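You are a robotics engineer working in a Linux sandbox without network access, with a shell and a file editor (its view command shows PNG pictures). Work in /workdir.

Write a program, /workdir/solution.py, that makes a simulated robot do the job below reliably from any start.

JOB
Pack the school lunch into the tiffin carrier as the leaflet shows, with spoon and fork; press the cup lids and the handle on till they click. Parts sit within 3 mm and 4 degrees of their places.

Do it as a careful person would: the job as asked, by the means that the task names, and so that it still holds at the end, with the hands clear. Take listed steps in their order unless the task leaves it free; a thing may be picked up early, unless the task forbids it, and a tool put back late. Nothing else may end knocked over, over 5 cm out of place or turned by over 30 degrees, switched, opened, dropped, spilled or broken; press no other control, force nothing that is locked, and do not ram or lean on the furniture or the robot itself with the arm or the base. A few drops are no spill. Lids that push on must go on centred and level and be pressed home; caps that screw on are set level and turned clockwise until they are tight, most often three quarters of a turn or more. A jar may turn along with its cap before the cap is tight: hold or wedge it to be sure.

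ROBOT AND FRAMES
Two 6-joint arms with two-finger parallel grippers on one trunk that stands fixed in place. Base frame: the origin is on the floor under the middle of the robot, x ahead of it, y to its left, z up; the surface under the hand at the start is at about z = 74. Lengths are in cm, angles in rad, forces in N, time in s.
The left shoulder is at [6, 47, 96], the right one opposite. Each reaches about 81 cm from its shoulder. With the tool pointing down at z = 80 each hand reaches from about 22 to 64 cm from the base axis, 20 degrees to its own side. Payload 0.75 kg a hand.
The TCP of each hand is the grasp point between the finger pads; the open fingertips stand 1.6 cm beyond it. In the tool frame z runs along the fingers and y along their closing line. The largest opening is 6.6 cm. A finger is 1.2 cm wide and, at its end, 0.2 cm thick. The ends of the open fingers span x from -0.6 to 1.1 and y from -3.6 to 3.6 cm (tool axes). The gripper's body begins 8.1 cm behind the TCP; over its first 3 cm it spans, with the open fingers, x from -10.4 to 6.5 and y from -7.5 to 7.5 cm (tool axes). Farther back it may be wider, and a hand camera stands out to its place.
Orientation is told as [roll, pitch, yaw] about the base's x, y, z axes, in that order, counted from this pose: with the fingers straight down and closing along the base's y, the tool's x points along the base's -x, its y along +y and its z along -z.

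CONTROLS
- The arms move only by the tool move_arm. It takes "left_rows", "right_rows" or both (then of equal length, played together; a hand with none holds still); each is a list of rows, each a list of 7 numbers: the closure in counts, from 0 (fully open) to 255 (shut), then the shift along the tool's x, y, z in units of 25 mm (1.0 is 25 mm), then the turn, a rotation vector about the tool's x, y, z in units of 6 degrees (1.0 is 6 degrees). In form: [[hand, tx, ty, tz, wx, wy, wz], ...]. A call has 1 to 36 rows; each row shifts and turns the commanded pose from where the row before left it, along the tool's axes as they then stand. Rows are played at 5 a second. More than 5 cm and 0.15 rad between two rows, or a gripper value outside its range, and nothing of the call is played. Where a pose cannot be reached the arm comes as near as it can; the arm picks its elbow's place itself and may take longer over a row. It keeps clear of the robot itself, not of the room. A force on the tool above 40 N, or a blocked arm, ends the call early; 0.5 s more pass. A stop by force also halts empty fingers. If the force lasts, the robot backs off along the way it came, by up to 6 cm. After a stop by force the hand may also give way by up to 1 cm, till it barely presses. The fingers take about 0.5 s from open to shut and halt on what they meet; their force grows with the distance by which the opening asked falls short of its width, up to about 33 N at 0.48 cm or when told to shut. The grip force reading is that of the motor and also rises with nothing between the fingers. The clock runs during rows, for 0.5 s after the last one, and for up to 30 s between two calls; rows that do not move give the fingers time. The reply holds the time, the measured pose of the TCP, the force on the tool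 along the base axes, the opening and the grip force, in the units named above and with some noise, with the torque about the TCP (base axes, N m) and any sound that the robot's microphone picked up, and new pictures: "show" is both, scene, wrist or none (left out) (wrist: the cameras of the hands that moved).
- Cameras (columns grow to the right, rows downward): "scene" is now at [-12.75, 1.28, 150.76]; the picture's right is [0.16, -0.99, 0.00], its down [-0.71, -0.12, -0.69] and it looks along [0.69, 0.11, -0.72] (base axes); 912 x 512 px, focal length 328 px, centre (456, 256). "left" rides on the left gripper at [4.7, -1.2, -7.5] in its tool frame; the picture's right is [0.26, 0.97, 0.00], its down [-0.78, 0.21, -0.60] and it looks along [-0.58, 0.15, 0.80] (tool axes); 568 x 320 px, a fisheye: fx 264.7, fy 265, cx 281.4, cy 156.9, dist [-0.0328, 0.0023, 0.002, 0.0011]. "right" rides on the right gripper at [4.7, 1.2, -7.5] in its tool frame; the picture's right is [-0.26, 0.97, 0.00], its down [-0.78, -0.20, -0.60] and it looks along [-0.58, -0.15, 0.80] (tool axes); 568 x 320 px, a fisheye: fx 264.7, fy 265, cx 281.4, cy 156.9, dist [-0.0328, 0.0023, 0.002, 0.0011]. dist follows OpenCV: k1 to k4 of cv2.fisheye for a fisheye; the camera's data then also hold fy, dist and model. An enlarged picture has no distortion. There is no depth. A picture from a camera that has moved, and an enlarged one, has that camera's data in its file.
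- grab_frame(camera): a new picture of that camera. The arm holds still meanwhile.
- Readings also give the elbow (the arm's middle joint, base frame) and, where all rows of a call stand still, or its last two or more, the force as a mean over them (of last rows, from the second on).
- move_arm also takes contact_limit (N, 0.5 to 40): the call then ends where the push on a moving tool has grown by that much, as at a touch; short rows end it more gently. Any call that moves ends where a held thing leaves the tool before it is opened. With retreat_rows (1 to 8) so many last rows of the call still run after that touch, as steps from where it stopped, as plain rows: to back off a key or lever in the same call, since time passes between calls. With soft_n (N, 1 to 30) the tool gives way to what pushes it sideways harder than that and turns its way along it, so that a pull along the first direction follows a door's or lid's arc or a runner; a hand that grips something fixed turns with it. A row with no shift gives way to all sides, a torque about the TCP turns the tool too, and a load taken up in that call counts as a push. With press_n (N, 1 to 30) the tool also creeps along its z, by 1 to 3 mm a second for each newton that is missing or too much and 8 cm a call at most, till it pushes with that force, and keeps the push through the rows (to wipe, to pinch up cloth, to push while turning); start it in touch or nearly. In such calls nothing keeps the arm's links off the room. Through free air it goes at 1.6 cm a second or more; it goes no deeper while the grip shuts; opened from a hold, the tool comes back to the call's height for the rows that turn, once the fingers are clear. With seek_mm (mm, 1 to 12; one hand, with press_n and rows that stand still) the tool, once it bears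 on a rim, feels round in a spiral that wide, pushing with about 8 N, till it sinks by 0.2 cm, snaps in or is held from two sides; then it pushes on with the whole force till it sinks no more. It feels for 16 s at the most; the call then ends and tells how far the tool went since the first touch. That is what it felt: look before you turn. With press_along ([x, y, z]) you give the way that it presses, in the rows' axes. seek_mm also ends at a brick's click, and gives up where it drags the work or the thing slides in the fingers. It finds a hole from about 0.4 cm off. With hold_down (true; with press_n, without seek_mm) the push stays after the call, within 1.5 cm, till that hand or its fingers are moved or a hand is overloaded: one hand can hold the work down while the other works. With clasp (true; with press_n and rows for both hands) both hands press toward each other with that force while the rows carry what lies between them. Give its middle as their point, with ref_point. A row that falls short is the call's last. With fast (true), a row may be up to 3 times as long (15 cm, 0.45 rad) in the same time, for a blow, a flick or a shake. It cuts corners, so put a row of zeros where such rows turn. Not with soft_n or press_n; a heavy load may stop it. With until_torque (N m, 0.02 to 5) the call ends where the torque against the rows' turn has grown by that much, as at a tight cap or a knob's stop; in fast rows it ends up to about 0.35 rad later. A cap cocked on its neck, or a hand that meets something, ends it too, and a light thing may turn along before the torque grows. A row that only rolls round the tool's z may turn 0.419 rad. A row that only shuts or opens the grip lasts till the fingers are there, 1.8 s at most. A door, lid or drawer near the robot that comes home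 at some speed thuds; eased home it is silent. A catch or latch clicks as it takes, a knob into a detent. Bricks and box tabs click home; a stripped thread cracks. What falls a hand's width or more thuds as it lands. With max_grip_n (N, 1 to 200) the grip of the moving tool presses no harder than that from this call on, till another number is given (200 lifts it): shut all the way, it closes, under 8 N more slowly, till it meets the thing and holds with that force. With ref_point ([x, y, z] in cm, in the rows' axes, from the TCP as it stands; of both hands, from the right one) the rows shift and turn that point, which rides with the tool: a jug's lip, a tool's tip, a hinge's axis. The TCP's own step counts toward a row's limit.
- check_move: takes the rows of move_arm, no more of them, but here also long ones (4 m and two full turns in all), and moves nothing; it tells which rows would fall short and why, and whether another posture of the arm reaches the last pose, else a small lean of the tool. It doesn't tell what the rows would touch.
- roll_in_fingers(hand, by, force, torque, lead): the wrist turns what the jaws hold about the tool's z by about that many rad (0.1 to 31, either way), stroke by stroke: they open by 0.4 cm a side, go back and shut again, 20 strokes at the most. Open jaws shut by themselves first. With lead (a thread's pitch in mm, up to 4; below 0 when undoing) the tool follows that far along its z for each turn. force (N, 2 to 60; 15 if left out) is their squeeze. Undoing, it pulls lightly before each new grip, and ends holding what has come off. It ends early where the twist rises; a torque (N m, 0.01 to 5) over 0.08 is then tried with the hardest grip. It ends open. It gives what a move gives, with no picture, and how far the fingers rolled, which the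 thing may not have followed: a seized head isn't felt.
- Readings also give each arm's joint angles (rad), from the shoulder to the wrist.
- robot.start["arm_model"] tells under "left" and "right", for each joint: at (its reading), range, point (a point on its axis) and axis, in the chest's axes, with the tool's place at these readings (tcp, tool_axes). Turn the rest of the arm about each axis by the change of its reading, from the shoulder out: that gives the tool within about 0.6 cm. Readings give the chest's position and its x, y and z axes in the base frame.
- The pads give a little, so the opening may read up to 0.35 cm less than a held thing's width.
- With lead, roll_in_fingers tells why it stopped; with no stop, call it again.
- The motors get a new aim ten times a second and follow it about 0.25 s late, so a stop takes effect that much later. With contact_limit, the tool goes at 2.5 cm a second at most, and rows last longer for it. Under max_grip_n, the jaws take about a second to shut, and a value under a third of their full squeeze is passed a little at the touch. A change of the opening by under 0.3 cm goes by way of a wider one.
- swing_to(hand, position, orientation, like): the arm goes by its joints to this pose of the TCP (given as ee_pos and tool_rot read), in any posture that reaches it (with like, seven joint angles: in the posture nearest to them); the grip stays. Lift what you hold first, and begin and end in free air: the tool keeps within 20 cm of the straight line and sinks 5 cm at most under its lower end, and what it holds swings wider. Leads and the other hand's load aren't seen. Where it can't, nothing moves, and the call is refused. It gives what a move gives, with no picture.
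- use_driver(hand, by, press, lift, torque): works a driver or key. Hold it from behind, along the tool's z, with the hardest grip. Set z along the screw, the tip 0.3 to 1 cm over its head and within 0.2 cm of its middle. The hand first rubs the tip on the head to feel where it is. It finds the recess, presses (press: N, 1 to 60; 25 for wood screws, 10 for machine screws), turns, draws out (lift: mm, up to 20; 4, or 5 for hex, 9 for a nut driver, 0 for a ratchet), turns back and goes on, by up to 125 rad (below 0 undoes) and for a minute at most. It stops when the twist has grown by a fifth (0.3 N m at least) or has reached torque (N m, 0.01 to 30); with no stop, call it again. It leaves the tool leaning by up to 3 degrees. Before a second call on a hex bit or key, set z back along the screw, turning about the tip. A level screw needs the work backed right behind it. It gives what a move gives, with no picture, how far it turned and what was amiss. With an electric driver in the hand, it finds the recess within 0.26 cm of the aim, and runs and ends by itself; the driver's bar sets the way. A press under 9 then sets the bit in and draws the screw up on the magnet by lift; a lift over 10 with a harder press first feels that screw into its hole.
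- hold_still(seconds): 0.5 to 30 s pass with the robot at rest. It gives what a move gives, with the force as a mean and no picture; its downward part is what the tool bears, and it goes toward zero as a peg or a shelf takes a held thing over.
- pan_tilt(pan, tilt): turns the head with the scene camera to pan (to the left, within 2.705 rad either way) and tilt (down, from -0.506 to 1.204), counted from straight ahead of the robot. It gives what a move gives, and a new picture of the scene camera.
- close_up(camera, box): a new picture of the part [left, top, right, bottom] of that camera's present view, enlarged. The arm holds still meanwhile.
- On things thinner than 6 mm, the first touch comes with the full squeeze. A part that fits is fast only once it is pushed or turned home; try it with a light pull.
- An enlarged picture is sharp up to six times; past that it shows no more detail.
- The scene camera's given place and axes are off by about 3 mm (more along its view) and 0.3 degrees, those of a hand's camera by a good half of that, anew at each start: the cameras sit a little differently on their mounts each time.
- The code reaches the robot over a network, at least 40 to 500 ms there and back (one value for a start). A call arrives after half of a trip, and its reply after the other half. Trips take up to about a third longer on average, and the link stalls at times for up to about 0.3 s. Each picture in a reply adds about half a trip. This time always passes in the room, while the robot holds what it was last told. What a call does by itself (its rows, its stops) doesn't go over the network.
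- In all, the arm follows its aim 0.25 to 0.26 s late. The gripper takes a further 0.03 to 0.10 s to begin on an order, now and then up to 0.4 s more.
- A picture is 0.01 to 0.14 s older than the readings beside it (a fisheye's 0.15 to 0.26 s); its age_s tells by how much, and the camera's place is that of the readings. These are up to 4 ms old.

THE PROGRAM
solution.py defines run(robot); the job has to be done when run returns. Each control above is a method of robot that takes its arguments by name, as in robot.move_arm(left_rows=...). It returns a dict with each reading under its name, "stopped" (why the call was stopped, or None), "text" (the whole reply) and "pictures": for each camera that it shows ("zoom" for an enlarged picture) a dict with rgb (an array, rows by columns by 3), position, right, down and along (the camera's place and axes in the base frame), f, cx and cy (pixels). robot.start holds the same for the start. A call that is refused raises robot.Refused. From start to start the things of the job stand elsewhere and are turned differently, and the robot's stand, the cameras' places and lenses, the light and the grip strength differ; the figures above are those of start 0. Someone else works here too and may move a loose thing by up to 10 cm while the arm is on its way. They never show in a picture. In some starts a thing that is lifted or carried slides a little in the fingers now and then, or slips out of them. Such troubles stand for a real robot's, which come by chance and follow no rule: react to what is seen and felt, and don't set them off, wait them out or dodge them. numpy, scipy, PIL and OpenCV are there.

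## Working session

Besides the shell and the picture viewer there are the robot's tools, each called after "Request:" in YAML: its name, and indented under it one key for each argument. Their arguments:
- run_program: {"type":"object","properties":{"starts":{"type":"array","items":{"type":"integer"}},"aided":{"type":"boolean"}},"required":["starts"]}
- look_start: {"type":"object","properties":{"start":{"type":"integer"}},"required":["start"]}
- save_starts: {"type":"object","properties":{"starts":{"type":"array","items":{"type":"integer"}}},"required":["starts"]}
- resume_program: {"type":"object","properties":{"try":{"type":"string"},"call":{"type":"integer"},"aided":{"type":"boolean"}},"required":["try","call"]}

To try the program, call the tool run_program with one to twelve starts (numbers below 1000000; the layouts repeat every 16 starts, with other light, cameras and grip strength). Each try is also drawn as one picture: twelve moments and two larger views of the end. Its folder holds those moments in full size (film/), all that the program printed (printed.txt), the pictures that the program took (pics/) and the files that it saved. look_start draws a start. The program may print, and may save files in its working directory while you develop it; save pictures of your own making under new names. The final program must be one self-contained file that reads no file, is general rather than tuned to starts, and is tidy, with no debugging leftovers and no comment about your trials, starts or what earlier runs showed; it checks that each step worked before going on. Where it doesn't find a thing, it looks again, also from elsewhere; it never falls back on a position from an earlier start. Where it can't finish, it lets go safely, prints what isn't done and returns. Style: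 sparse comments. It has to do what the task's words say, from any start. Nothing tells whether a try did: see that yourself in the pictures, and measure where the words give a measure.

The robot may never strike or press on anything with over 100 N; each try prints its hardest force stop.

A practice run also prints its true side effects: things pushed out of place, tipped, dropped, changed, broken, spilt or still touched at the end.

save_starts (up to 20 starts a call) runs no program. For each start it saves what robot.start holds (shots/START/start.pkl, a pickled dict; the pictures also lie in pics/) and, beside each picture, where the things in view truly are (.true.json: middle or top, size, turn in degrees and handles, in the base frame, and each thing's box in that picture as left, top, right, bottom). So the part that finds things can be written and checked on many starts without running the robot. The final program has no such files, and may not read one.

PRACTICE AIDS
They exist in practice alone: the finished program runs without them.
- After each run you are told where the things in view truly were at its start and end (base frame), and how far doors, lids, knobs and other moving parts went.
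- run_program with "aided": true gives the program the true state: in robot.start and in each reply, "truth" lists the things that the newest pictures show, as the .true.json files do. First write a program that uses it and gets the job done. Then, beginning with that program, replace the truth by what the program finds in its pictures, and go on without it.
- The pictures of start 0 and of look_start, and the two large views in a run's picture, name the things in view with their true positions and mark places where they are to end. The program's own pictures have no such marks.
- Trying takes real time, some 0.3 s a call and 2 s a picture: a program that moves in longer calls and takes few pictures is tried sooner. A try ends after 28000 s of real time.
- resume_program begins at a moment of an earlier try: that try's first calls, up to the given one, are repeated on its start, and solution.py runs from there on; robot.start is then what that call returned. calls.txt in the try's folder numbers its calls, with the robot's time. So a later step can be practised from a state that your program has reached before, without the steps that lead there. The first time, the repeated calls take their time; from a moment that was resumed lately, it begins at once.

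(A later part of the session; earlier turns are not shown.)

```bash
cd /workdir; sed -n 330,605p src/h_job.py
```

```text
        way = self.way_in(arm, stop)
        if not way:
            raise Trouble(f"the {thing.kind} sits badly in the fingers")
        self.put(arm, stop, way)
        self.park(self.right)
        return True

    def back_off(self, arm, slipped):
        """Gets the hand out of a tight spot, and gives up a load that is gone."""
        arm.push = 0
        if arm.load and (slipped or arm.gap < arm.hold.width - 0.7):
            self.world.loads()
            arm.load.lost, arm.load = True, None
        if arm.way_out and not arm.load and arm.hold:
            arm.open(max(arm.gap, arm.hold.width + arm.hold.grip.loose))
        while arm.way_out:
            arm.move(arm.way_out.pop(), 1.0, False)
        arm.anchor()


# ---------------------------------------------------------------- the job

CAPPED = Entry(3.2, (), 0.9, follows=1, clicks=True, inward=0.13)
DROPPED = Entry(5.5, drops=(1.2, 1.4, 1.6, 1.8))
SLOTTED = {out: Entry(6.6, ((1.8 * out, 0), (0.7 * out, 3), (0.7 * out, -3)), 5.0, (0, 0.6, 1.2, 2.0)) for out in (-1, 1)}
# What goes on what and where in the frame, in the leaflet's order; the frame's x runs through its posts.
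LEAFLET = [("noodle tin", None, (0, 0, 0.4), STACKED),
           *(("egg", "noodle tin", (0, y, 3.2), Entry(3.3, drops=(0, 0.3))) for y in (2.5, -2.5)),
           ("plain tin", "noodle tin", (0, 0, 5.4), STACKED),
           *((cup, "plain tin", (x, 0, 6.2), Entry(5.5)) for cup, x in (("sauce cup", 2.73), ("stew cup", -2.73))),
           *(("cup lid", cup, (x, 0, 6.2 + CAP_SEAT), CAPPED) for cup, x in (("sauce cup", 2.73), ("stew cup", -2.73))),
           ("divided tin", "plain tin", (0, 0, 10.4), STACKED),
           *(("fritter", "divided tin", (x, y, 11.2), DROPPED) for y in (2.18, -2.18) for x in (2.18, -2.18)),
           ("lid", "divided tin", (0, 0, 15.4), STACKED),
           ("handle", "lid", (0, 0, SHOULDER), Entry(2.7, (), 1.42, follows=0, clicks=True)),
           *((piece, None, (out * POCKET, 0, 8.5), SLOTTED[out]) for piece, out in (("spoon", -1), ("fork", 1)))]
TRIES = 10
POOR = -1.9


class Job(Hands):
    def __init__(self, robot):
        super().__init__(robot)
        self.places = []
        for kind, base, offset, entry in LEAFLET:
            base = next((place for place in self.places if place.kind == base), None)
            self.places.append(Place(kind, shift(*offset), entry, base=base))

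    def begin(self):
        """Finds the things, and measures the errors of the arms and cameras on them."""
        world = self.world
        for arm in self.arms[::-1]:
            arm.swing(arm.joints(flat(*PARKED[arm.side]) @ DOWN))
        world.turn_head()
        views = [world.scene()]
        world.survey(views)
        for focus in itertools.product((36, 58), (-5, 22, 48), [TABLE]):
            if any(map(world.lacking, COUNTS)):
                world.survey([world.scene(np.array(focus), 4)])
        world.map_room()
        for arm in self.arms[::-1]:
            own = [world.hand(arm, calibrated=False) for _ in self.lookouts(arm)]
            calibrate_roughly(arm, own, world.things)
            views += own
            self.park(self.right)
        adjust(views, [world.standing(thing, 1.0) for thing in world.things], cameras=[world.head, *self.arms], reach=0.8)
        for view in views[1:]:
            world.survey([view])
        missing = [kind for kind in COUNTS if world.lacking(kind) and kind != "tray"]
        if missing:
            raise GiveUp(f"I can't find: {', '.join(missing)}")
        world.sort_cutlery(views)
        world.map_room()
        frame = world.frame()
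        frame.pose = flat(*frame.pose[:3, 3], wrap(yaw_of(frame.pose) + np.pi / 4, np.pi) - np.pi / 4)
        for place in self.places:
            place.frame = frame

    def search(self):
        """Looks for the lost things: from the head, then from the hands."""
        world = self.world

        def look(views):
            return all([world.find_again(thing, views) for thing in world.things if thing.lost])
        if not any(thing.lost for thing in world.things) or look([world.scene()]):
            return
        for arm in self.arms:
            self.park(arm)
        if look([world.scene()]) or look([world.scene(apply(world.frame().pose, UP * 8), 4)]):
            return
        for arm in self.arms:
            if any(look([world.hand(arm)]) for _ in self.lookouts(arm)):
                return self.park(self.right)
            self.park(arm)
        needed = [thing.kind for thing in world.things if thing.lost and thing.kind not in ("tray", "stand")]
        if needed:
            raise GiveUp(f"I can't find: {', '.join(needed)}")
        for thing in world.things:
            thing.lost = False

    def make_way(self):
        """Fetches a frame that stands too far off, or a thing that the stack would shut in; tells whether it moved one."""
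        frame, seen = self.world.frame(), set()
        if not self.world.riders(frame) and apart(frame.pose, shift(*self.left.shoulder)) > HANDY and self.relay(frame):
            return True
        for i, place in enumerate(self.places):
            stack = [Thing(lower.kind, lower.pose).dots() for lower in self.places[:i] if lower.entry == STACKED and not lower.filled]
            for thing in self.world.all(place.kind):
                if stack and thing not in seen and apart(thing.pose, frame.pose) < 20:
                    seen.add(thing)
                    if not self.takers(thing, stack, least=-1.2) and self.relay(thing, place, stack=stack):
                        return True
        return False

    def fill(self, place):
        world, arm, goal = self.world, self.left, place
        if arm.load and arm.load is not place.thing:
            self.set_down(arm)
        if place.entry == STACKED and not place.thing and place.tries < TRIES / 2 and self.make_way():
            return
        if not arm.load:
            if place.thing and place.kind in FOOD:
                self.hand_on(place)
            used = [other.thing for other in self.places if other is not place]
            things = [place.thing] if place.thing else [thing for thing in world.all(place.kind) if thing not in used]
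            afresh = place.kind == "handle" and (things[0].lies() or things[0].pose[2, 3] > TABLE + 5)
            if afresh and (self.relay(things[0], place) or things[0].lies() and self.relay(things[0])):
                return
            goal = place.thing and place.close_by(place.thing) or place
            lift = goal.entry.rise if goal.near else CRUISE
            gives = (0.1, 0.2) if goal.near and place.kind == "fritter" else (0, 0.13) if goal.near or place.kind in CUTLERY else (0,)
            for give in gives:
                marks = {}
                mark, hold, thing = max(((*choose_hold(Space(world, arm, [thing], give=give), thing, goal, None, lift, marks), thing)
                                         for thing in things), key=first)
                if hold:
                    break
            if not hold and goal.near:
                return self.leave(place)
            if thing.kind == "fritter" and world.bed(thing) == ON_RIM and self.relay(thing, place):
                return
            if not goal.near and (not hold or mark < POOR and thing.kind not in CUTLERY) and self.relay(thing, place, mark):
                return
            if not hold:
                self.park(arm)
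                thing.lost = True
                raise Trouble(f"the {thing.kind} seems to be out of reach")
            try:
                self.take(arm, thing, hold, lift)
            finally:
                place.thing = arm.load or place.thing
        way = self.way_in(arm, goal) or goal.near and (goal.yaws[0], (), 0.2)
        if not way:
            return self.set_down(arm)
        self.link.clicked = False
        self.put(arm, goal, way)
        place.filled, place.checked = True, False
        if place.entry.clicks:
            self.fasten(arm, place)
        self.inspect(arm, place)

    def hand_on(self, place):
        """Food that has landed at a like place that is still empty stays there."""
        for other in self.places:
            if other.kind == place.kind and place.thing and not other.thing and other.close_by(place.thing):
                other.thing, place.thing = place.thing, None

    def leave(self, place):
        print(f"The {place.kind} may be a little off its place, and I can't put that right.")
        place.filled = place.thing.packed = True

    def fasten(self, arm, place):
        """Sees to it that a part has clicked home; a cup and its lid are one thing from then on."""
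        thing, place.filled = place.thing, False
        if not thing.clicked:
            self.measure(arm, [place])
            if thing.lost or place.error(thing)[0] > 0.4:
                raise Trouble(f"the {place.kind} is not on its seat")
            self.press(arm, thing)
        if not thing.clicked:
            self.measure(arm, [place])
            _, height, lean, _ = place.error(thing)
            if thing.lost or height > 0.2 or lean > 0.05:
                raise Trouble(f"the {place.kind} has not clicked")
            print(f"The {place.kind} is pressed home, though no click was heard.")
        place.filled = True
        if place.kind == "cup lid":
            cup = place.base.thing
            cup.kind, cup.shape = "closed cup", SHAPES["closed cup"]
            self.world.things.remove(thing)

    def measure(self, arm, places):
        """Fits the parts in these places anew; gives the places whose parts are off or don't show clearly."""
        world, things = self.world, [place.thing for place in places]
        for place, thing in zip(places, things):
            thing.pose = flat(*thing.pose[:2, 3], place.pose[2, 3], yaw_of(thing.pose))
        groups = [seated(place.thing, place.entry) for place in places]
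        views = world.close_views(arm, things[0])
        world.fit(arm, views, [world.standing(thing, 0.12) for thing in self.footing(places[0])] + groups, 0.5)
        doubtful = []
        for place, thing, group in zip(places, things, groups):
            clear = group.shows() and group.support > 0.5
            if not clear:
                group.undo()
            coloured = thing.kind in PATCHES and patch_share(views, thing.kind, thing.pose, set(world.things) - {thing}) > 0.45
            thing.lost = group.shows() and group.support < 0.38 and not coloured
            if thing.lost or not place.holds(thing) or not clear and place is places[0]:
                doubtful.append(place)
        return doubtful

    def inspect(self, arm, place):
        """Measures the part just placed and its neighbours in the open tin; what is off is to be placed again."""
        place = place.base if place.kind == "cup lid" else place
        places = [place] + [other for other in self.places if other.filled and other is not place
                            and not other.entry.guide and other.base is place.base and not place.entry.guide]
        if self.measure(arm, places) and self.overlook(arm, place.thing if place.entry.guide else place.base.thing):
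            self.measure(arm, places)
        for other in places:
            thing = other.thing
            other.filled = not thing.lost and (other.holds(thing) or thing.clicked)
            thing.packed = other.filled
            if other.filled:
                thing.pose = flat(*thing.pose[:2, 3], other.pose[2, 3], yaw_of(thing.pose))
                other.checked = True

    def attempt(self, step, *arguments):
        try:
            self.search()
            step(*arguments)
        except (Trouble, ValueError) as trouble:
            print(f"Trying again: {trouble}.")
            self.recover(trouble)

    def recover(self, trouble):
        for _ in range(3):
            try:
                for arm in self.arms:
                    self.back_off(arm, isinstance(trouble, Slipped))
                if self.right.load:
                    self.set_down(self.right)
                return self.park(self.right)
            except (Trouble, ValueError) as more:
                trouble = more

    def next_place(self):
        return next((place for place in self.places if not place.filled), None)

    def pack(self, place):
        place.tries += 1
        if place.tries <= TRIES:
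            return self.attempt(self.fill, place)
        if place.entry.guide or not place.thing or self.left.load or not place.close_by(place.thing):
            raise GiveUp(f"the {place.kind} does not get to its place")
        self.leave(place)

    def finish(self):
        for arm in self.arms:
            try:
                if arm.load:
                    self.set_down(arm)
                self.park(arm)
            except (Trouble, GiveUp) as why:
                print(f"The {arm.side} hand is not clear: {why}.")


def run(robot):
    job = Job(robot)
    try:
        job.begin()
        while job.next_place():
            job.pack(job.next_place())
    except (Trouble, GiveUp) as why:
        print(f"Stopping: {why}.")
    job.finish()
    left = [place.kind for place in job.places if not place.filled]
    print(f"Not packed: {', '.join(left)}." if left else "The lunch is packed.")
```

```bash
cd /workdir; cat src/g_plan.py
```

```text
# ---------------------------------------------------------------- planning

NO = -np.inf
CRUISE = 6.5
# The table's near edge, and how far from its edges a load is carried.
FRONT = 26
INSIDE = 9
AROUND = tuple(range(0, 360, 10))
LEVERS = np.array([55, 55, 42, 14, 21, 12])
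RANDOM = np.random.default_rng(0)


class Grip(NamedTuple):
    """How a kind of thing is pinched: where, how deep, from which sides, and with what force and play of the fingers."""
    z: float
    depth: float
    widths: tuple
    leans: tuple
    force: float = 200
    loose: float = 0.8
    angles: tuple = AROUND
    out: float = 0.0
    roll: float = 0.0
    cost: float = 0.0
    ahead: float = 0.0


def both(*leans):
    return *leans, *(-lean for lean in leans if lean)


def skimming(z, widths):
    """Grips on the edges of a piece that lies flat, at its head or its stem: a corner of each fingertip goes down to the table."""
    spots = [(z, widths, lean) for lean in (33, 36, 39, 42, 45, 50, 55, 65)]
    spots += [(z, (0.25, 1.1), lean) for z in (7.5, 4.5) for lean in (65, 80, 90, 100, 115)]
    return [Grip(z, (widths[0] / 2 - 0.1 - 0.62 * abs(np.cos(np.radians(lean)))) / np.sin(np.radians(lean)), widths, both(lean),
                 angles=(0, 180), cost=1.5 + abs(90 - lean) / 25) for z, widths, lean in spots]


RIM = [Grip(4.6, 1.0, (0.3, 0.3), both(0, 15, 30, 45), out=out) for out in (5.78, -5.78)]
CUP = [Grip(2.65, 0.55, (4.4, 4.4), both(0, 8, 13, 17, 21, 25, 40), 12, 0.35)]
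STEEP = both(0, 15, 30, 33, 36, 39, 42, 45, 48, 51, 55, 60, 65, 75)
GRIPS = {"noodle tin": RIM, "plain tin": RIM, "divided tin": RIM, "stew cup": CUP, "sauce cup": CUP,
         "egg": [Grip(1.75, 0.45, (5.1, 4.1), both(0, 6, 10, 14, 18, 25, 35, 41, 45, 50), 7, 0.4, (0, 90, 180, 270)),
                 Grip(1.6, 0.45, (5.1, 4.1), both(0, 15, 25, 30, 35, 40, 45, 55), 7, 0.4, cost=0.9)],
         "cup lid": [Grip(0.95, 0.4, (5.0, 5.0), both(0, 8, 14, 20, 30, 40), 12, 0.4)],
         "closed cup": [Grip(3.4, 0.4, (5.0, 5.0), both(0, 8, 14, 20, 30), 12, 0.4)],
         "fritter": [Grip(1.6, 0.25, (3.45, 3.45), (15, 18, 22), 7, 0.25),
                     Grip(1.6, 0.25, (3.45, 3.45), (11, -15, -22, *both(0, 8, 30, 40, 50)), 7, 0.25, cost=0.6),
                     # Between the dividers only a corner of each fingertip gets down, straight above the fritter's middle.
                     *(Grip(1.45 + high, 0, (3.28, 3.28), (15, 22, 30), 7, 0.2, ahead=0.58, cost=1 + 2.5 * high)
                       for high in (0.1, 0.2, 0.3, 0.45))],
         "frame": [Grip(16.5, 1.0, (0.3, 1.8), both(0, 15, 30, 45, 60), angles=(90, 270), out=out) for out in (POST, -POST)],
         "lid": [Grip(2.2, 0.45, (2.6, 2.6), both(0, 15, 30, 40, 45, 50, 53, 56))],
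         "handle": [Grip(4.0, 0.8, (1.6, 1.6), both(0, 15, 30, 40), angles=(0, 180), roll=roll, cost=2 * abs(roll))
                    for roll in both(0, 0.2, 0.4, 0.6)]
         + [Grip(4.0, 0.3, (1.6, 1.6), both(0, 15, 30), loose=3.6, angles=(0, 180), roll=roll, cost=3 * abs(roll))
            for roll in both(1.35, 1.45)]
         # Lying close to the carrier, it can only be taken by its plate.
         + [Grip(0.24, 0, (0.48, 0.48), both(*leans), angles=(90, 270), out=out, roll=-np.pi / 2, cost=3)
            for out, leans in ((5.8, (32, 40, 50, 60, 72)), (0, (50, 60, 75, 90)))],
         "spoon": [Grip(10.9, 0.7, (0.5, 2.8), STEEP, angles=(0, 180), cost=0.5),
                   Grip(11.6, 0.8, (0.5, 2.8), STEEP, loose=0.6, angles=(90, 270)), *skimming(10.2, (0.5, 2.8))],
         "fork": [Grip(10.9, 0.7, (0.25, 2.2), STEEP, angles=(0, 180), cost=0.5),
                  Grip(11.9, 0.7, (0.25, 2.2), STEEP, angles=(0, 180), cost=0.7),
                  Grip(11.9, 0.7, (0.25, 2.2), STEEP, loose=0.6, angles=(90, 270)), *skimming(10.6, (0.25, 2.2))]}


class Hold:
    """One way to pinch a thing: the tool's pose in the thing's frame, and the gap of the fingers on it and before it."""
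    back = 3.2

    def __init__(self, grip, lean, angle, play):
        lean, angle = np.radians([lean, angle])
        self.grip = grip
        self.tool = (turn(2, angle) @ shift(0, grip.out, grip.z) @ turn(0, grip.roll) @ turn(1, lean) @ DOWN
                     @ shift(grip.ahead - 0.3, 0, grip.depth - TIP))
        self.width = np.hypot(grip.widths[0] * np.sin(angle), grip.widths[1] * np.cos(angle))
        self.wide = min(FULL_GAP, self.width + play)

    def as_found(self, grip, slack=0.3):
        """The hold itself, or a copy that is put right if the thing sits otherwise in the fingers."""
        change = untwist(grip @ self.tool)
        if np.linalg.norm(change[:3]) < slack and np.linalg.norm(change[3:]) < 0.05:
            return self
        hold = copy.copy(self)
        hold.tool = inv(grip)
        return hold

    def approach(self, pose):
        """The tool's poses on the way to a thing: aloft, just before it, and on it."""
        near = pose @ self.tool @ shift(z=-self.back)
        return [shift(z=max(0, TABLE + CRUISE + TIP - near[2, 3])) @ near, near, pose @ self.tool]


class Space:
    """What an arm has to keep clear of."""

    def __init__(self, world, arm, ignore=(), more=(), give=0.0):
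        self.arm, self.give, self.wall, self.snags = arm, give, world.wall, world.snags
        world.loads()
        dots = [thing.dots() for thing in world.things if thing is not arm.load and thing not in ignore]
        for other in world.arms:
            if other is not arm:
                dots += [apply(pose, LIMB_DOTS if solid in (UPPER_ARM, FOREARM) else solid.corners) for solid, pose in other.body()]
        self.dots = np.vstack([world.clutter, *dots, *more]).astype(np.float32)
        self.tall = self.dots[self.dots[:, 2] > TABLE + 8]

    def room(self, q, gap):
        """How far the arm keeps from everything, less an allowance that grows behind the fingertips."""
        arm, solid = self.arm, self.arm.solid(gap)
        _, wrist, T = (arm.base(arm.errors) @ frame for frame in arm.chain(q + arm.errors[:6]))
        corners = apply(T, solid.corners)
        rooms = [3.0, (np.minimum(corners[:, 2] - TABLE, self.wall - corners[:, 1]) - 0.02 * (TIP - solid.corners[:, 2])).min(),
                 np.maximum(corners[:, 0] - 19, corners[:, 2] - 100).min()]
        local = apply(inv(T), self.dots)
        local = local[(np.abs(local - [-2.4, 0, -10]) < [12, 11, 14.6]).all(1)]
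        if len(local):
            rooms.append((solid.distance(local) - 0.02 * np.maximum(TIP - local[:, 2], 0)).min())
        if len(self.tall) and wrist[2, 3] < 114:
            rooms.append(FOREARM.distance(apply(inv(wrist), self.tall)).min())
        return min(rooms) + self.give

    def room_for(self, shape, pose):
        """How far a thing at this pose keeps from everything."""
        local = apply(inv(pose), self.dots)
        local = local[(np.abs(local - UP * shape.height / 2) < [shape.radius + 3, shape.radius + 3, shape.height / 2 + 3]).all(1)]
        return min(shape.hull.distance(local).min(initial=3.0), self.wall - apply(pose, shape.corners)[:, 1].max())

    def ease(self, stops):
        """A mark for a string of tool poses and gaps: 0 at best, NO if one is out of reach or touches."""
        joints = [self.arm.joints(T, max(0.3 - self.give, 0.2 - self.give / 4)) for T, _ in stops]
        if any(q is None for q in joints) or np.abs(np.diff(joints, axis=0)).max() > 1.0:
            return NO
        room = 1.0
        for q, (_, gap) in zip(joints, stops):
            room = min(room, self.room(q, gap))
            if room < 0.03:
                return NO
        strain = max(0.6 * max(0, 0.6 + self.arm.crook - q[2]) + max(0, 0.55 - q[4]) + 0.05 * abs(q[3]) + 0.02 * abs(q[5])
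                     for q in joints)
        snags = sum(np.linalg.norm(untwist(inv(snag) @ stops[0][0]) / np.repeat([2.5, 0.45], 3)) < 1 for snag in self.snags)
        return 0.136 - 0.15 / (room + 0.1) - strain - 0.5 * snags

    def inward(self, point):
        """The shift that takes a point well away from the table's edges."""
        return np.array([max(0, FRONT + INSIDE - point[0]), min(0, self.wall - INSIDE - point[1]), 0])

    def lifting(self, on, lift):
        """The tool's poses as it lifts its load: a small thing also goes away from the table's edges, if it has room."""
        arm, load = self.arm, self.arm.load
        inward = self.inward(load.middle())

        def free(T):
            return arm.joints(T) is not None and min(self.room(arm.joints(T), arm.gap), self.room_for(load.shape, T @ arm.grip)) > 0.5
        if inward.any() and load.shape.radius < 3 and load.kind not in CUTLERY and lift == CRUISE:
            for rise, share in itertools.product((1.2, 2.4, 3.8), (1, 0.6)):
                up, top = UP * rise, UP * lift + share * inward
                if all(free(shift(*step) @ on) for step in np.linspace(up, top, 8)[1:]):
                    return [arm.reaching(shift(*up) @ on), shift(*top) @ on]
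        return [arm.reaching(shift(z=lift) @ on)]

    def upright(self, q):
        """Joint angles with the same wrist, at which a load that may spill stands upright."""
        arm = self.arm
        if not arm.load or arm.load.kind in ("spoon", "fork", "handle", "fritter"):
            return q
        wrist = arm.pose(q) @ shift(z=-arm.hand)
        up = (wrist @ arm.grip)[:3, 2]
        excess = max(0, np.arccos(np.clip(up[2], -1, 1)) - max(0.12, lean_of(arm.load.pose)))
        wrist[:3, :3] = cv2.Rodrigues(unit(np.cross(up, UP)) * excess)[0] @ wrist[:3, :3]
        return arm.joints(wrist @ shift(z=arm.hand), 0.2)

    def route(self, goal, gap, margin, stray=np.inf):
        """A free path of joint angles to the goal, and the room at each of its points; None if none is found.
        A load strays no farther than this toward the table's edges."""
        arm, start = self.arm, self.arm.read_joints()

        def measure(q):
            T = arm.pose(q)
            room, low = self.room(q, gap), apply(T, (0, 0, TIP))[2]
            if arm.load:
                room, low = min(room, self.room_for(arm.load.shape, T @ arm.grip)), apply(T @ arm.grip, arm.load.shape.corners)[:, 2].min()
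            return T[:3, 3], room, low

        ends = [measure(start), measure(goal)]
        outermost = max(np.linalg.norm(self.inward(end[0])) for end in ends) + stray if arm.load else np.inf

        def walk(a, b):
            """As much of the direct way as is free."""
            way = []
            for share in np.linspace(0, 1, int(np.abs((b - a) * LEVERS).max() / 1.3) + 2)[1:]:
                q = b if share == 1 else self.upright(a + (b - a) * share)
                if q is None or np.abs(q - (way[-1][0] if way else a)).max() > 0.3:
                    return way, False
                place, room, low = measure(q)
                near = [(far, *end[1:]) for end in ends for far in [np.linalg.norm(place - end[0])] if far < 12]
                if (room < min([margin] + [tight - 0.25 * abs(tight) - 0.03 + 0.05 * margin * far for far, tight, _ in near])
                        or low < min([TABLE + CRUISE] + [end[2] for end in near]) - 0.6
                        or np.linalg.norm(self.inward(place)) > outermost):
                    return way, False
                way.append((q, room))
            return way, True

        trees = [[[start]], [[goal]]]
        corners = [start, goal] if walk(start, goal)[1] else None
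        for tries in range(400):
            if corners:
                break
            scatter = min(1, 0.3 + tries / 60) * np.array([0.25, 0.35, 0.35, 0.5, 0.35, 0.6])
            aim = self.upright(start + (goal - start) * RANDOM.random() + scatter * (RANDOM.normal(size=6) - [0, 0.6, 0, 0, 0, 0]))
            branches = []
            for tree in trees if tries % 2 else trees[::-1]:
                if aim is None or not arm.easy(aim):
                    break
                branch = min(tree, key=lambda branch: np.linalg.norm((branch[-1] - aim) * LEVERS))
                way, whole = walk(branch[-1], aim)
                if not way:
                    break
                aim = way[-1][0] if whole else way[len(way) * 2 // 3][0]
                tree.append(branch + [aim])
                branches.append(tree[-1])
            else:
                if whole:
                    out, back = branches if tries % 2 else branches[::-1]
                    corners = out + back[-2::-1]
        if not corners:
            return None
        path, at = [], 0
        while at < len(corners) - 1:
            for to in range(len(corners) - 1, at, -1):
                way, whole = walk(corners[at], corners[to])
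                if whole:
                    break
            path += way + [(corners[to], 1.0)] * (not whole)
            at = to
        return [q for q, _ in path], np.array([room for _, room in path])


class Entry(NamedTuple):
    """How a part gets to its place: from how high and from which sides, how deep it is guided, how far it may fall,
    by what share it follows the part beneath where that is off the frame's axis, and by what share it starts nearer that axis."""
    rise: float
    sides: tuple = ()
    guide: float = 0.0
    drops: tuple = (0,)
    follows: float = 0.55
    clicks: bool = False
    inward: float = 0.0


class Place:
    """Where a kind of thing is to stand: on the table, or in the frame and on the part in the place `base`.
    It is let go with the given tilt."""

    def __init__(self, kind, offset, entry, frame=None, base=None, tilt=np.eye(4)):
        self.kind, self.offset, self.frame, self.base, self.entry, self.tilt = kind, offset, frame, base, entry, tilt
        self.yaws = np.linspace(0, 2 * np.pi, SHAPES[kind].turns or len(AROUND), endpoint=False)
        self.thing = None
        self.filled = self.checked = self.near = False
        self.tries, self.astray = 0, np.zeros(2)

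    @property
    def pose(self):
        return self.following(self.entry.follows) if self.frame else self.offset

    def following(self, share):
        """The place in the frame, moved by this share of how far the part beneath is off."""
        base, drift = self.base, np.eye(4)
        if base and base.filled:
            off = inv(self.frame.pose @ base.offset) @ base.thing.pose
            drift = flat(*share * np.array([*off[:2, 3], 0, base.thing.shape.askew(yaw_of(off))]))
        return self.frame.pose @ drift @ self.offset

    def close_by(self, thing):
        """The place as a thing enters it that is nearly there already; None for a thing that is farther off."""
        aside, height, lean, askew = self.error(thing)
        if aside > (1.3 if self.kind == "fritter" else 0.8) or abs(height) > self.entry.guide + 0.6 or max(lean, abs(askew)) > 0.3:
            return None
        place = copy.copy(self)
        place.yaws, place.near = [yaw_of(inv(self.pose) @ thing.pose) - askew], True
        rise, drops = (0.35, (0,)) if self.entry.drops[0] else (self.entry.guide + 0.7, self.entry.drops)
        place.entry = self.entry._replace(rise=rise, sides=(), drops=drops)
        return place

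    def error(self, thing):
        """How far the thing's middle is aside and above its place, and how far it leans and is turned."""
        T, shape = inv(self.pose) @ thing.pose, thing.shape
        middle = apply(T, UP * shape.height / 2) - UP * shape.height / 2
        return np.hypot(*middle[:2]), middle[2], lean_of(T), shape.askew(yaw_of(T))

    def holds(self, thing):
        """Whether the thing sits well enough; the more tries it has taken, the less is asked beyond what the job does."""
        _, height, lean, askew = self.error(thing)
        if self.entry.guide:
            return height + lean * min(thing.shape.radius, 5.8) < 0.35 + 0.1 * self.entry.guide and abs(askew) < 0.045 + 0.1 * (self.entry.guide > 1)
        aside = max(apart(shift(*thing.middle()), self.following(share)) for share in (0, 1))
        leeway = (0.265 if self.entry.drops[0] else 0.22) + 0.015 * self.tries + 0.04 * self.checked
        return aside < leeway and max(lean, abs(askew)) < 0.055 + 0.01 * self.checked

    def touch(self, handle, eye):
        """Learns from a handle that rests on a post's tip how far it is from where it seems along the eye's line of sight."""
        low = self.entry.guide - apply(inv(self.pose) @ handle.pose, [(-POST, 0, 0), (POST, 0, 0)])[:, 2].max()
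        sight = apply(inv(self.pose), eye)
        self.astray = np.clip(low, -0.4, 0.4) * sight[:2] / sight[2]

    def way(self, yaw, side, drop):
        """The thing's poses on the way in."""
        over = self.pose @ shift(*-self.entry.inward * self.offset[:2, 3], self.entry.rise)
        poses = [over @ shift(*side)] * bool(side) + [over, self.pose @ shift(z=drop)]
        return [pose @ self.tilt @ turn(2, yaw) for pose in poses]

    def rest(self, yaw=0.0):
        """The thing's pose once it has been let go."""
        return self.pose @ (self.tilt if lean_of(self.tilt) > 1 else np.eye(4)) @ turn(2, yaw)

    def sides(self, space):
        """The offsets from which the thing can come in, each high enough to pass over what stands there."""
        def free(side):
            poses = (self.pose @ shift(*np.multiply(side, share) + UP * self.entry.rise) for share in (1, 0.8, 0.6, 0.4))
            return all(space.room_for(SHAPES[self.kind], pose) > room for pose, room in zip(poses, (0.7, 0.5, 0.2, 0.1)))
        raised = [[(*side, z) for z in (0.4, 3, 8)] for side in self.entry.sides]
        return [next(filter(free, heights), heights[1]) for heights in raised] or [()]

    def best(self, space, hold):
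        """The best mark, and the yaw, side and drop that give it."""
        best, loose = (NO, None), hold.width + hold.grip.loose
        for drop, yaw, side in itertools.product(self.entry.drops, self.yaws, self.sides(space)):
            if self.entry.drops[0] - drop > best[0]:
                way = yaw, side, drop
                tools = [pose @ hold.tool for pose in self.way(*way)]
                stops = [(tools[-1], loose), (tools[-1] @ shift(z=-hold.back), loose),
                         ((tools[-1] + tools[-2]) / 2, hold.width), *((T, hold.width) for T in tools[-2::-1])]
                best = max(best, (space.ease(stops) + self.entry.drops[0] - drop, way), key=first)
        return best


def choose_hold(space, thing, place=None, pose=None, lift=CRUISE, marks=None):
    """The best mark, and the hold that gives it, for taking a thing from `pose` to a place."""
    pose, marks = thing.pose if pose is None else pose, {} if marks is None else marks
    plays = (0.55, 1.8)
    if place and place.near or thing.kind in FOOD and pose[2, 3] > TABLE + 1.2:
        plays = (0.35 if thing.kind == "fritter" else 0.55,)
    options = [(0.007 * abs(lean) + grip.cost + 0.5 * (play < 1), lean, play, grip)
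               for grip in GRIPS[thing.kind] for lean in grip.leans for play in plays]
    best = NO, None
    for cost, lean, play, grip in sorted(options):
        if -cost <= best[0]:
            break
        picks = []
        for angle in grip.angles:
            hold = Hold(grip, lean, angle, play)
            stops = [(T, hold.wide) for T in hold.approach(pose)[::-1]] + [(shift(z=lift) @ pose @ hold.tool, hold.width)]
            picks.append((space.ease(stops), angle, hold))
        for mark, angle, hold in sorted(picks, key=first, reverse=True):
            if mark - cost <= best[0]:
                break
            key = place and (grip, lean, angle % (360 // len(place.yaws)))
            if key not in marks:
                marks[key] = place.best(space, hold)[0] if place else 0
            best = max(best, (mark - cost + marks[key], hold), key=first)
    return best
```

```bash
cd /workdir; cat src/e_find.py src/f_world.py
```

```text
# ---------------------------------------------------------------- finding the things

AREA = 22.0, 76.0, -26.0, 70.0
COUNTS = {"frame": 1, "noodle tin": 1, "divided tin": 1, "plain tin": 1, "lid": 1, "stand": 1, "handle": 1, "egg": 2,
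          "fritter": 4, "sauce cup": 1, "stew cup": 1, "cup lid": 2, "tray": 1}
FOOD = "egg", "fritter"
CUTLERY = "spoon", "fork"
# How things lie that have fallen over.
LIES = {"handle": shift(0, 2.4, 1.34) @ turn(0, 1.705), "spoon": shift(-6.5, 0, 0.125) @ turn(1, 1.56),
        "fork": shift(-6.5, 0, 0.125) @ turn(1, np.pi / 2)}
# A patch of colour on a thing: its name, height and half sizes.
PATCHES = {"fritter": ("fritter", 1.45, 1.4, 1.4), "egg": ("yolk", 1.9, 1.1, 1.1), "sauce cup": ("sauce", 2.8, 1.7, 1.7),
           "stew cup": ("stew", 2.8, 1.7, 1.7), "cup lid": ("teal", 1.2, 2.1, 2.1), "closed cup": ("teal", 3.7, 2.1, 2.1),
           "noodle tin": ("noodle", 4.5, 3.5, 3.5), "handle": ("black", 4.0, 3.2, 0.6),
           "stand": ("wood", 3.0, 2.0, 5.0), "tray": ("steel", 0.3, 10.0, 6.3)}


def resting(thing, slide=0.3, bed=None):
    """A thing that stands on a bed, given by its likely height and the doubt about that; food may also lean."""
    height, lean = thing.pose[2, 3] - TABLE, 0.04 * (thing.kind == "egg")
    bed, rise = bed or ((height, 0.01) if thing.lies() else (height, 0.25) if height > 1.2
                        else (0.15, 0.25) if thing.kind in FOOD else (0, 0.03))
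    likely = np.r_[0, 0, bed - height, np.cross(thing.pose[:3, 2], UP) * (lean_of(thing.pose) < 0.5)]
    spread = [slide, slide, rise, lean, lean, 0.3 * slide * bool(thing.shape.turns)]
    return Loose([thing], spread, shift(*thing.pose[:3, 3]), likely=likely)


def slotted(piece, slot):
    """A spoon or fork that stands in a slot, which sets its turn."""
    off = inv(piece.pose) @ slot
    off = off @ turn(2, piece.shape.askew(yaw_of(off)) - yaw_of(off))
    return Loose([piece], [0.15, 0.15, 0.05, 0.03, 0.05, 0.005], likely=untwist(off))


def seated(thing, entry):
    """A part that has been let go in its place."""
    rise, lean = (0.25, 0.04) if entry.guide else (0.06, 0.03 * (thing.kind == "egg"))
    return Loose([thing], [0.3, 0.3, rise, lean, lean, 0.01 if thing.kind in CUTLERY else 0.1 * bool(thing.shape.turns)])


def colour_seeds(view, kind):
    name, z, length, width = PATCHES[kind]
    step = 0.2 if length < 4 else 0.4
    grid = np.stack(np.meshgrid(np.arange(*AREA[:2], step), np.arange(*AREA[2:], step), TABLE + z), -1)[:, :, 0]
    mask, table = (np.float32(view.pick(view.colour(colour) & view.filled, view.project(grid))) for colour in (name, "table"))
    mask, norm, count = (mask - table, np.inf, 1) if kind == "tray" else (mask, 2, COUNTS[kind] + 7)
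    n = int((max(length, width) + 3) / step)
    x, y = np.meshgrid(*[np.arange(-n, n + 1) * step] * 2)
    yaws, fits = np.arange(0, np.pi, 0.2) if length != width else [0], []
    for yaw in yaws:
        u, v = x * np.cos(yaw) + y * np.sin(yaw), y * np.cos(yaw) - x * np.sin(yaw)
        inner, near, far = (np.linalg.norm([u / (length + k), v / (width + k)], norm, axis=0) < 1 for k in (0, 1, 2.5))
        fits.append(cv2.filter2D(mask, -1, inner / inner.sum() - (far & ~near) / (far & ~near).sum()))
    on_table = np.minimum(cv2.GaussianBlur(table, (0, 0), (3 + width) / step) / 0.35, 1)
    best = cv2.GaussianBlur(np.max(fits, axis=0), (0, 0), 1.5) * on_table
    best[grid[..., 0] > AREA[1] - 2 * max(0, width - 2.5)] = 0
    top = (best == cv2.dilate(best, np.ones((int(3 / step) | 1,) * 2))) & (best > 0.2)
    seeds = sorted(zip(-best[top], map(tuple, grid[top]), np.argmax(fits, axis=0)[top]))[:count]
    return [flat(*point[:2], yaw=yaws[i]) for _, point, i in seeds]


def ring_seeds(view, kind):
    found = []
    for x, y in itertools.product(np.arange(AREA[0] + 7, AREA[1], 7.0), np.arange(AREA[2] + 5, AREA[3], 7.0)):
        thing = Thing("plain tin" if "tin" in kind else "lid", flat(x, y))
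        found.append((scan([view], thing, 3.6, 0.4), thing.pose))
    return [pose for score, pose in sorted(found, key=lambda item: -item[0])[:9] if score > 0]


def colour_share(views, name, points, others=(), unseen=0.5):
    hits = np.concatenate([view.pick(view.colour(name), view.project(points[view.sees(points, others)])) for view in views])
    return hits.mean() if len(hits) > 4 else unseen


def patch_share(views, kind, pose, others):
    name, z, length, width = PATCHES[kind]
    return colour_share(views, name, apply(pose, np.vstack([ring(length * k, z, 16, width * k) for k in (0.45, 0.9)])), others)


def edge_share(views, thing, others, chosen):
    hits = [np.zeros(0)]
    for view in views:
        marks = view.outline(thing, others)
        marks = marks[chosen(marks)]
        if len(marks):
            offsets, strength = view.peaks(*view.normals(thing.pose, marks)[1:], marks[:, 9:], 3)
            hits.append(((strength > 0.3) & (np.abs(offsets) < 1.5)).any(1))
    return np.concatenate(hits).sum() / (sum(map(len, hits)) + 1)


def likeness(views, group, others=()):
    """How well a fitted thing's edges and colours agree with the pictures, from 0 to 1."""
    thing = group.things[0]
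    others = [other for other in others if other is not thing]
    score = 0.5 + group.support / 2 if thing.kind == "tray" else group.support * min(1, group.count / 25)
    length, width = thing.shape.corners.max(0)[:2] + 1
    around = apply(thing.pose, ring(length, 0, 40, width) * (1.15 if thing.kind == "tray" else 1))
    if thing.lies():
        around = thing.middle() * [1, 1, 0] + ring(9, TABLE, 40)
        score *= min(1, 0.3 + colour_share(views, "table", around, [thing, *others]) / 0.6)
    if thing.kind in CUTLERY:
        score *= min(1, edge_share(views, thing, others, lambda marks: marks[:, 2] > 9) / 0.6)
        score *= 1 - 0.6 * thing.lies() * colour_share(views, "table", apply(thing.pose, segment(UP, UP * 10.5, 0.3)), others)
    elif thing.kind not in FOOD and thing.pose[2, 3] < TABLE + 0.3:
        score *= min(1, 0.3 + colour_share(views, "table", around, [thing, *others]) / 0.6)
    if thing.kind in PATCHES:
        score *= min(1, patch_share(views, thing.kind, thing.pose, others) / (0.35 if thing.kind in ("stew cup", "tray") else 0.6))
    elif "tin" in thing.kind:
        score *= 1 - patch_share(views, "noodle tin", thing.pose, others)
    if thing.kind == "egg":
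        score *= min(1, 0.3 + colour_share(views, "white", apply(thing.pose, ring(2.1, 1.9, 24, 1.7)), others) / 0.5)
    if thing.kind == "stew cup":
        wall = apply(thing.pose, np.vstack([ring(2.3, z, 24) for z in (1.0, 1.7, 2.4)]))
        score *= 1 - 0.7 * colour_share(views, "bright", wall, [thing, *others], 0)
    if thing.kind == "divided tin":
        score *= min(1, edge_share(views, thing, others, lambda marks: np.isclose(marks[:, 2], DIVIDER)) / 0.6)
    return score


def still_there(views, group, others):
    """Whether a known thing's edges show where it is expected, or else its edges and colours together."""
    return group.support > (0.3 if group.things[0].kind in ("stand", "tray") else 0.55) or likeness(views, group, others) > 0.33


def overlap(a, b):
    if "tray" in (a.kind, b.kind) and a.kind != b.kind or apart(a.pose, b.pose) > a.shape.radius + b.shape.radius:
        return False
    if a.pose[2, 3] > TABLE + 2 and (b.shape.radius > 5 or abs(a.pose[2, 3] - b.pose[2, 3]) > 1):
        return False
    return any((one.shape.hull.distance(apply(inv(one.pose), other.dots())) < -0.35).mean() > 0.04
               for one, other in ((a, b), (b, a))) or apart(a.pose, b.pose) < 1.5


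def in_line(views, a, b):
    """Whether two things of one kind show at the same spot in all pictures."""
    return a.kind == b.kind and all(np.linalg.norm(np.cross(unit(a.middle() - view.eye), b.middle() - view.eye)) < 1.2 for view in views)


def find(views, kind, known, wall, count=1, least=0.42, seeds=None):
    """The best matches for a kind of thing that take no known thing's place."""
    shape, found = SHAPES[kind], []
    turn_step = min(0.3, 0.5 / shape.radius)
    yaws = np.arange(0, 2 * np.pi / shape.turns, turn_step) if shape.turns else np.zeros(1)
    if kind in ("tray", "stand", "handle"):
        yaws = np.arange(-0.35, 0.36, turn_step)
    for view in views:
        for seed in (colour_seeds if kind in PATCHES else ring_seeds)(view, kind) if seeds is None else seeds:
            taken = (np.linalg.norm((seed - other.pose)[:3, 3]) < 1.5 and "tray" not in (kind, other.kind) for other in known)
            if seed[1, 3] > wall or any(taken):
                continue
            thing = Thing(kind, seed)
            scan([view], thing, {"tray": 1.2, "stand": 2.4, "handle": 1.6, "noodle tin": 2.4}.get(kind, 0.8), 0.4, yaws)
            scan([view], thing, 0.45, 0.15, np.linspace(-0.6, 0.6, 5) * turn_step if shape.turns else (0,), known)
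            group = resting(thing)
            adjust(views, [group], known, reach=0.15)
            thing.score = likeness(views, group, known) * (thing.dots()[:, 1].max() < wall + 2)
            found.append(thing)
    chosen = []
    for thing in sorted(found, key=lambda thing: -thing.score):
        if thing.score > least and not any(overlap(thing, other) or in_line(views, thing, other) for other in [*known, *chosen]):
            chosen.append(thing)
    return chosen[:count]


def find_lying(views, lost, known, beds):
    """The matches for a thing that has fallen over near where it was lost; `beds` tells what a pose would be raised by."""
    seeds, matches = [], []
    for x, y in lost.middle()[:2] + list(itertools.product(np.arange(-16, 17, 8.0), repeat=2)):
        if AREA[0] < x < AREA[1]:
            thing = Thing(lost.kind, flat(x, y) @ LIES[lost.kind])
            seeds.append((scan(views, thing, 4, 0.4, np.arange(0, 2 * np.pi, 0.14)), thing))
    for (_, seed), turned in itertools.product(sorted(seeds, key=first)[-6:], (0, np.pi)):
        thing = Thing(lost.kind, beds(seed.middle()) @ seed.pose)
        scan(views, thing, 1.2, 0.15, turned + np.linspace(-0.1, 0.1, 7), known)
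        group = resting(thing)
        adjust(views, [group], known, reach=0.15)
        thing.score = likeness(views, group, known)
        matches += [thing] * bool(thing.score > 0.55 and group.count > 75 and not any(overlap(thing, other) for other in known))
    return matches


def find_stack(views, frame, riders):
    """The matches for a frame with things in it: where it was, and where its edges fit best round about."""
    stack, matches = Thing("frame", frame.pose), []
    stack.shape = copy.copy(frame.shape)
    for part in riders:
        if part.shape.radius > 5:
            stack.shape.take_in(part.shape, inv(frame.pose) @ part.pose)
    for reach, step, yaws in ((1.2, 0.2, np.arange(-0.3, 0.31, 0.04)), (11, 0.4, np.arange(-0.8, 0.81, 0.05))):
        match = copy.copy(stack)
        scan(views, match, reach, step, yaws)
        group = resting(match)
        adjust(views, [group])
        match.score = group.support
        matches += [match] * bool(group.count > 250 and group.support > 0.58)
    return matches


def left_edge(view):
    """The y at which the table's colour ends on the left."""
    x, y = np.meshgrid(np.arange(30, 80.0), np.arange(50, 85, 0.2), indexing="ij")
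    yellow = view.pick(view.lab, view.project(np.dstack([x, y, np.full_like(x, TABLE)])))[..., 2]
    step = cv2.filter2D(yellow, -1, np.repeat([[0.2, -0.2]], 5, axis=1), borderType=cv2.BORDER_REPLICATE)
    return y[0, np.clip(step, 0, 5).mean(0).argmax()]


def clutter(view, things, wall):
    """Dots on all that may stand on the table besides the known things: what hides it, as high as that reaches."""
    free = np.uint8(view.colour("table"))
    for thing in things:
        for piece in [thing.shape.corners] if thing.kind != "frame" else thing.shape.pieces + [ring(6, 0)]:
            outline = cv2.convexHull(np.int32(view.project(apply(thing.pose, piece)) + 0.5))
            cv2.fillConvexPoly(free, outline, 1)
            cv2.polylines(free, [outline], True, 1, int(view.f / 45))
    free = cv2.morphologyEx(cv2.medianBlur(free, 3), cv2.MORPH_CLOSE, np.ones((3, 3)))
    grid = np.stack(np.meshgrid(np.arange(28, 88.0, 1.5), np.arange(-42, wall - 2, 1.5), np.arange(0.2, 33, 1.5) + TABLE), -1)
    taken = np.cumprod(view.pick(free, view.project(grid)) == 0, axis=2) > 0
    return grid[taken & ~binary_erosion(taken, border_value=1)]


# ---------------------------------------------------------------- the table

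MIDDLE = np.array([47.0, 21.0, TABLE + 3])
SLOTS = shift(0, 3.2, 0.6), shift(0, -3.2, 0.6)
POCKETS = shift(-POCKET, 0, 8.5), shift(POCKET, 0, 8.5)
ON_RIM = 0.2, 0.25
TINS = "noodle tin", "plain tin", "divided tin"


class World:
    """What is known of the table, and the ways to look at it."""

    def __init__(self, link, arms):
        self.link, self.arms = link, arms
        self.head = Camera([0.35, 0.35, 0.6, 0.006, 0.006, 0.006])
        self.things, self.clutter, self.wall = [], np.zeros((0, 3)), np.inf
        self.snags = []
        self.whole = None

    def all(self, *kinds):
        return [thing for thing in self.things if thing.kind in kinds]

    def frame(self):
        return self.all("frame")[0]

    def loads(self):
        for arm in self.arms:
            if arm.load:
                arm.load.pose = arm.pose() @ arm.grip
        return [arm.load for arm in self.arms if arm.load]

    def riders(self, thing):
        """What stands in the frame, or in the cutlery stand."""
        reach = {"frame": POCKET + 0.5, "stand": 4.2}.get(thing.kind, 0)
        return [other for other in self.things if other is not thing and apart(other.pose, thing.pose) < reach
                and other.pose[2, 3] > TABLE + 0.25 and other not in self.loads()]

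    def scene_view(self, picture):
        view = View(picture, self.head, camera_pose(picture))
        view.blockers = [(solid, inv(view.pose) @ pose) for arm in self.arms for solid, pose in arm.body()]
        return view

    def turn_head(self, pan=0.3, tilt=0.8):
        self.whole = self.scene_view(self.link.call("pan_tilt", pan=pan, tilt=tilt)["pictures"]["scene"])
        self.wall = left_edge(self.whole)

    def map_room(self):
        self.whole.update()
        self.wall = left_edge(self.whole) + 0.2
        self.clutter = clutter(self.whole, self.things, self.wall)

    def scene(self, focus=MIDDLE, zoom=2.2):
        half = self.whole.size / 2 / zoom
        middle = np.clip(self.whole.project(focus), half, self.whole.size - half)
        corners = [int(v) for v in np.r_[middle - half, middle + half]]
        return self.scene_view(self.link.call("close_up", camera="scene", box=corners)["pictures"]["zoom"])

    def hand(self, arm, calibrated=True):
        picture = straightened(self.link.call("grab_frame", camera=arm.side)["pictures"][arm.side])
        q, fingers = arm.read_joints(), [(arm.solid(pieces=3), inv(arm.eye()))]
        if calibrated:
            return View(picture, Camera([0.1] * 3 + [0.003] * 3, arm.gain), arm.camera(q, arm.errors), fingers)
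        return View(picture, arm, q, fingers)

    def close_views(self, arm, thing):
        return [self.hand(arm), self.scene(thing.middle(), 5)]

    def fit(self, arm, views, groups, reach=0.3):
        """Fits things to a hand's picture (the first) and others, and learns from it where that hand is."""
        before = views[0].pose
        adjust(views, groups, self.things, [views[0].owner], reach)
        arm.nudge = views[0].pose @ inv(before) @ arm.nudge
        if arm.load:
            arm.grip = inv(arm.pose()) @ arm.load.pose

    def standing(self, thing, slide=0.3):
        """The thing, with all that it carries, as it may move in a fit."""
        if thing.kind == "frame":
            return Loose([thing], [slide, slide, 0, 0, 0, 0.15 * slide], riders=self.riders(thing))
        if thing.packed:
            return Loose([thing], [slide, slide, 0, 0, 0, 0.2 * slide * bool(thing.shape.turns)])
        for stand, offset in itertools.product(self.all("stand"), SLOTS):
            slot = stand.pose @ offset
            if thing.kind in CUTLERY and apart(slot, thing.pose) < 2 and lean_of(thing.pose) < 0.5:
                return slotted(thing, slot)
        return resting(thing, slide, thing.kind in FOOD and self.bed(thing))

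    def bed(self, food):
        """How high above the table food lies, and the doubt about that; None where it isn't known what it lies on."""
        height, tin = food.pose[2, 3] - TABLE, self.open_tin()
        if height > 1.2:
            floor = tin.pose[2, 3] + tin.shape.floor - TABLE if tin else np.inf
            return (floor, 0.06) if abs(height - floor) < 0.5 else None
        for tray in self.all("tray"):
            inside = min(TRAY - np.abs(apply(inv(tray.pose), food.pose[:3, 3])[:2]))
            return (0.38, 0.08) if inside > 1.8 else (0, 0.05) if inside < -1.8 else ON_RIM

    def survey(self, views):
        """Looks for the things that are not known yet."""
        for kind in COUNTS:
            if self.lacking(kind):
                self.things += (self.with_cutlery(views, find(views, kind, self.things, self.wall, 4, 0.25)) if kind == "stand"
                                else find(views, kind, self.things, self.wall, self.lacking(kind), 0.38))

    def lacking(self, kind):
        return COUNTS[kind] - len(self.all(kind))

    def with_cutlery(self, views, stands):
        """The likeliest stand with the spoon and the fork in their slots; nothing if no stand holds any."""
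        others, best = [thing for thing in self.things if thing.kind not in (*CUTLERY, "stand")], (0.12, [])
        for stand, slots in itertools.product(stands, (SLOTS, SLOTS[::-1])):
            pair = [Thing(kind, stand.pose @ offset) for kind, offset in zip(CUTLERY, slots)]
            groups = [slotted(piece, piece.pose) for piece in pair]
            adjust(views, groups, [stand, *others], reach=0.5)
            heads = [edge_share(views, piece, [*others, *pair], lambda marks: marks[:, 2] > 9) for piece in pair]
            best = max(best, (stand.score * np.mean(heads + [group.support for group in groups]), [stand, *pair]), key=first)
        return best[1]

    def sort_cutlery(self, views):
        """Tells which slot of the stand holds the spoon and which the fork."""
        found = self.with_cutlery(views, self.all("stand"))
        if found:
            self.things = [thing for thing in self.things if thing.kind not in CUTLERY] + found[1:]

    def refresh(self, arm, views):
        """Fits all things that stand about anew, and looks for those that are gone; tells whether any has moved."""
        carried = self.loads() + self.riders(self.frame())
        groups = [self.standing(thing) for thing in self.things if thing not in carried]
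        self.fit(arm, views, groups)
        gone = []
        for group in groups:
            thing = group.things[0]
            if group.shows() and still_there(views, group, self.things):
                thing.lost = False
            else:
                group.undo()
                if group.shows() and thing.kind not in CUTLERY and not thing.lost:
                    thing.lost = True
                    gone.append((thing, thing.pose))
        return any([self.find_again(thing, views) and apart(thing.pose, was) > 0.5 for thing, was in gone])

    def open_tin(self):
        tins = [tin for tin in self.all(*TINS, "lid") if tin.packed]
        top = max(tins, key=lambda tin: tin.pose[2, 3], default=None)
        return top if top and top.kind != "lid" else None

    def tray_rise(self, point):
        return shift(z=0.38 * any((np.abs(apply(inv(tray.pose), point)[:2]) < TRAY).all() for tray in self.all("tray")))

    def find_slotted(self, views, lost, known):
        """The matches for a spoon or fork in the stand or in a pocket of the frame."""
        slots = [stand.pose @ offset for stand in self.all("stand") for offset in SLOTS]
        slots += [self.frame().pose @ offset for offset in POCKETS]
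        pieces = [Thing(lost.kind, slot) for slot in slots if apart(slot, lost.pose) < 3]
        for piece in pieces:
            group = slotted(piece, piece.pose)
            adjust(views, [group], known, reach=0.5)
            piece.score = likeness(views, group, known)
        return [piece for piece in pieces if piece.score > 0.45]

    def find_again(self, thing, views):
        """Looks for a lost thing on the table and in the open tin."""
        riders, home, tin = self.riders(thing), thing.pose, self.open_tin()
        known = [other for other in self.things if not other.lost and other is not thing and other not in riders]
        if thing.kind == "frame" and riders:
            matches = find_stack(views, thing, riders)
        elif thing.kind in CUTLERY:
            matches = self.find_slotted(views, thing, known)
        else:
            matches = [match for match in find(views, thing.kind, known, self.wall, 3, 0.45)
                       if apart(match.pose, home) < 20 or match.score > 0.7]
            if tin and thing.shape.radius < 3 and apart(home, tin.pose) < 16:
                spots = [spot for spot in itertools.product(np.arange(-3.75, 4, 1.5), repeat=2) if np.hypot(*spot) < 4.5]
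                for rise in (0, 1.5, 3.0):
                    seeds = [tin.pose @ shift(*spot, tin.shape.floor + rise) for spot in spots]
                    seeds = [seed for seed in seeds if patch_share(views, thing.kind, seed, known) > 0.2]
                    for match in find(views, thing.kind, known, self.wall, 4, 0.45, seeds):
                        match.score -= 0.15 * abs(match.pose[2, 3] - tin.pose[2, 3] - tin.shape.floor)
                        matches += [match] * bool(match.score > 0.35 and apart(match.pose, tin.pose) < 6.2 - thing.shape.radius)
        best = max((match.score for match in matches), default=0)
        if thing.kind in LIES and best < 0.7:
            matches += [match for match in find_lying(views, thing, known, self.tray_rise) if match.score > best + 0.12]
        if not matches:
            return False
        found = max(matches, key=lambda match: match.score).pose
        back = yaw_of(home) - yaw_of(found)
        found = found @ turn(2, back - thing.shape.askew(back))
        thing.pose, thing.lost = found, False
        if thing.kind in FOOD:
            adjust(views, [self.standing(thing)], known, reach=0.15)
        for rider in riders:
            rider.pose = found @ inv(home) @ rider.pose
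        return True
```

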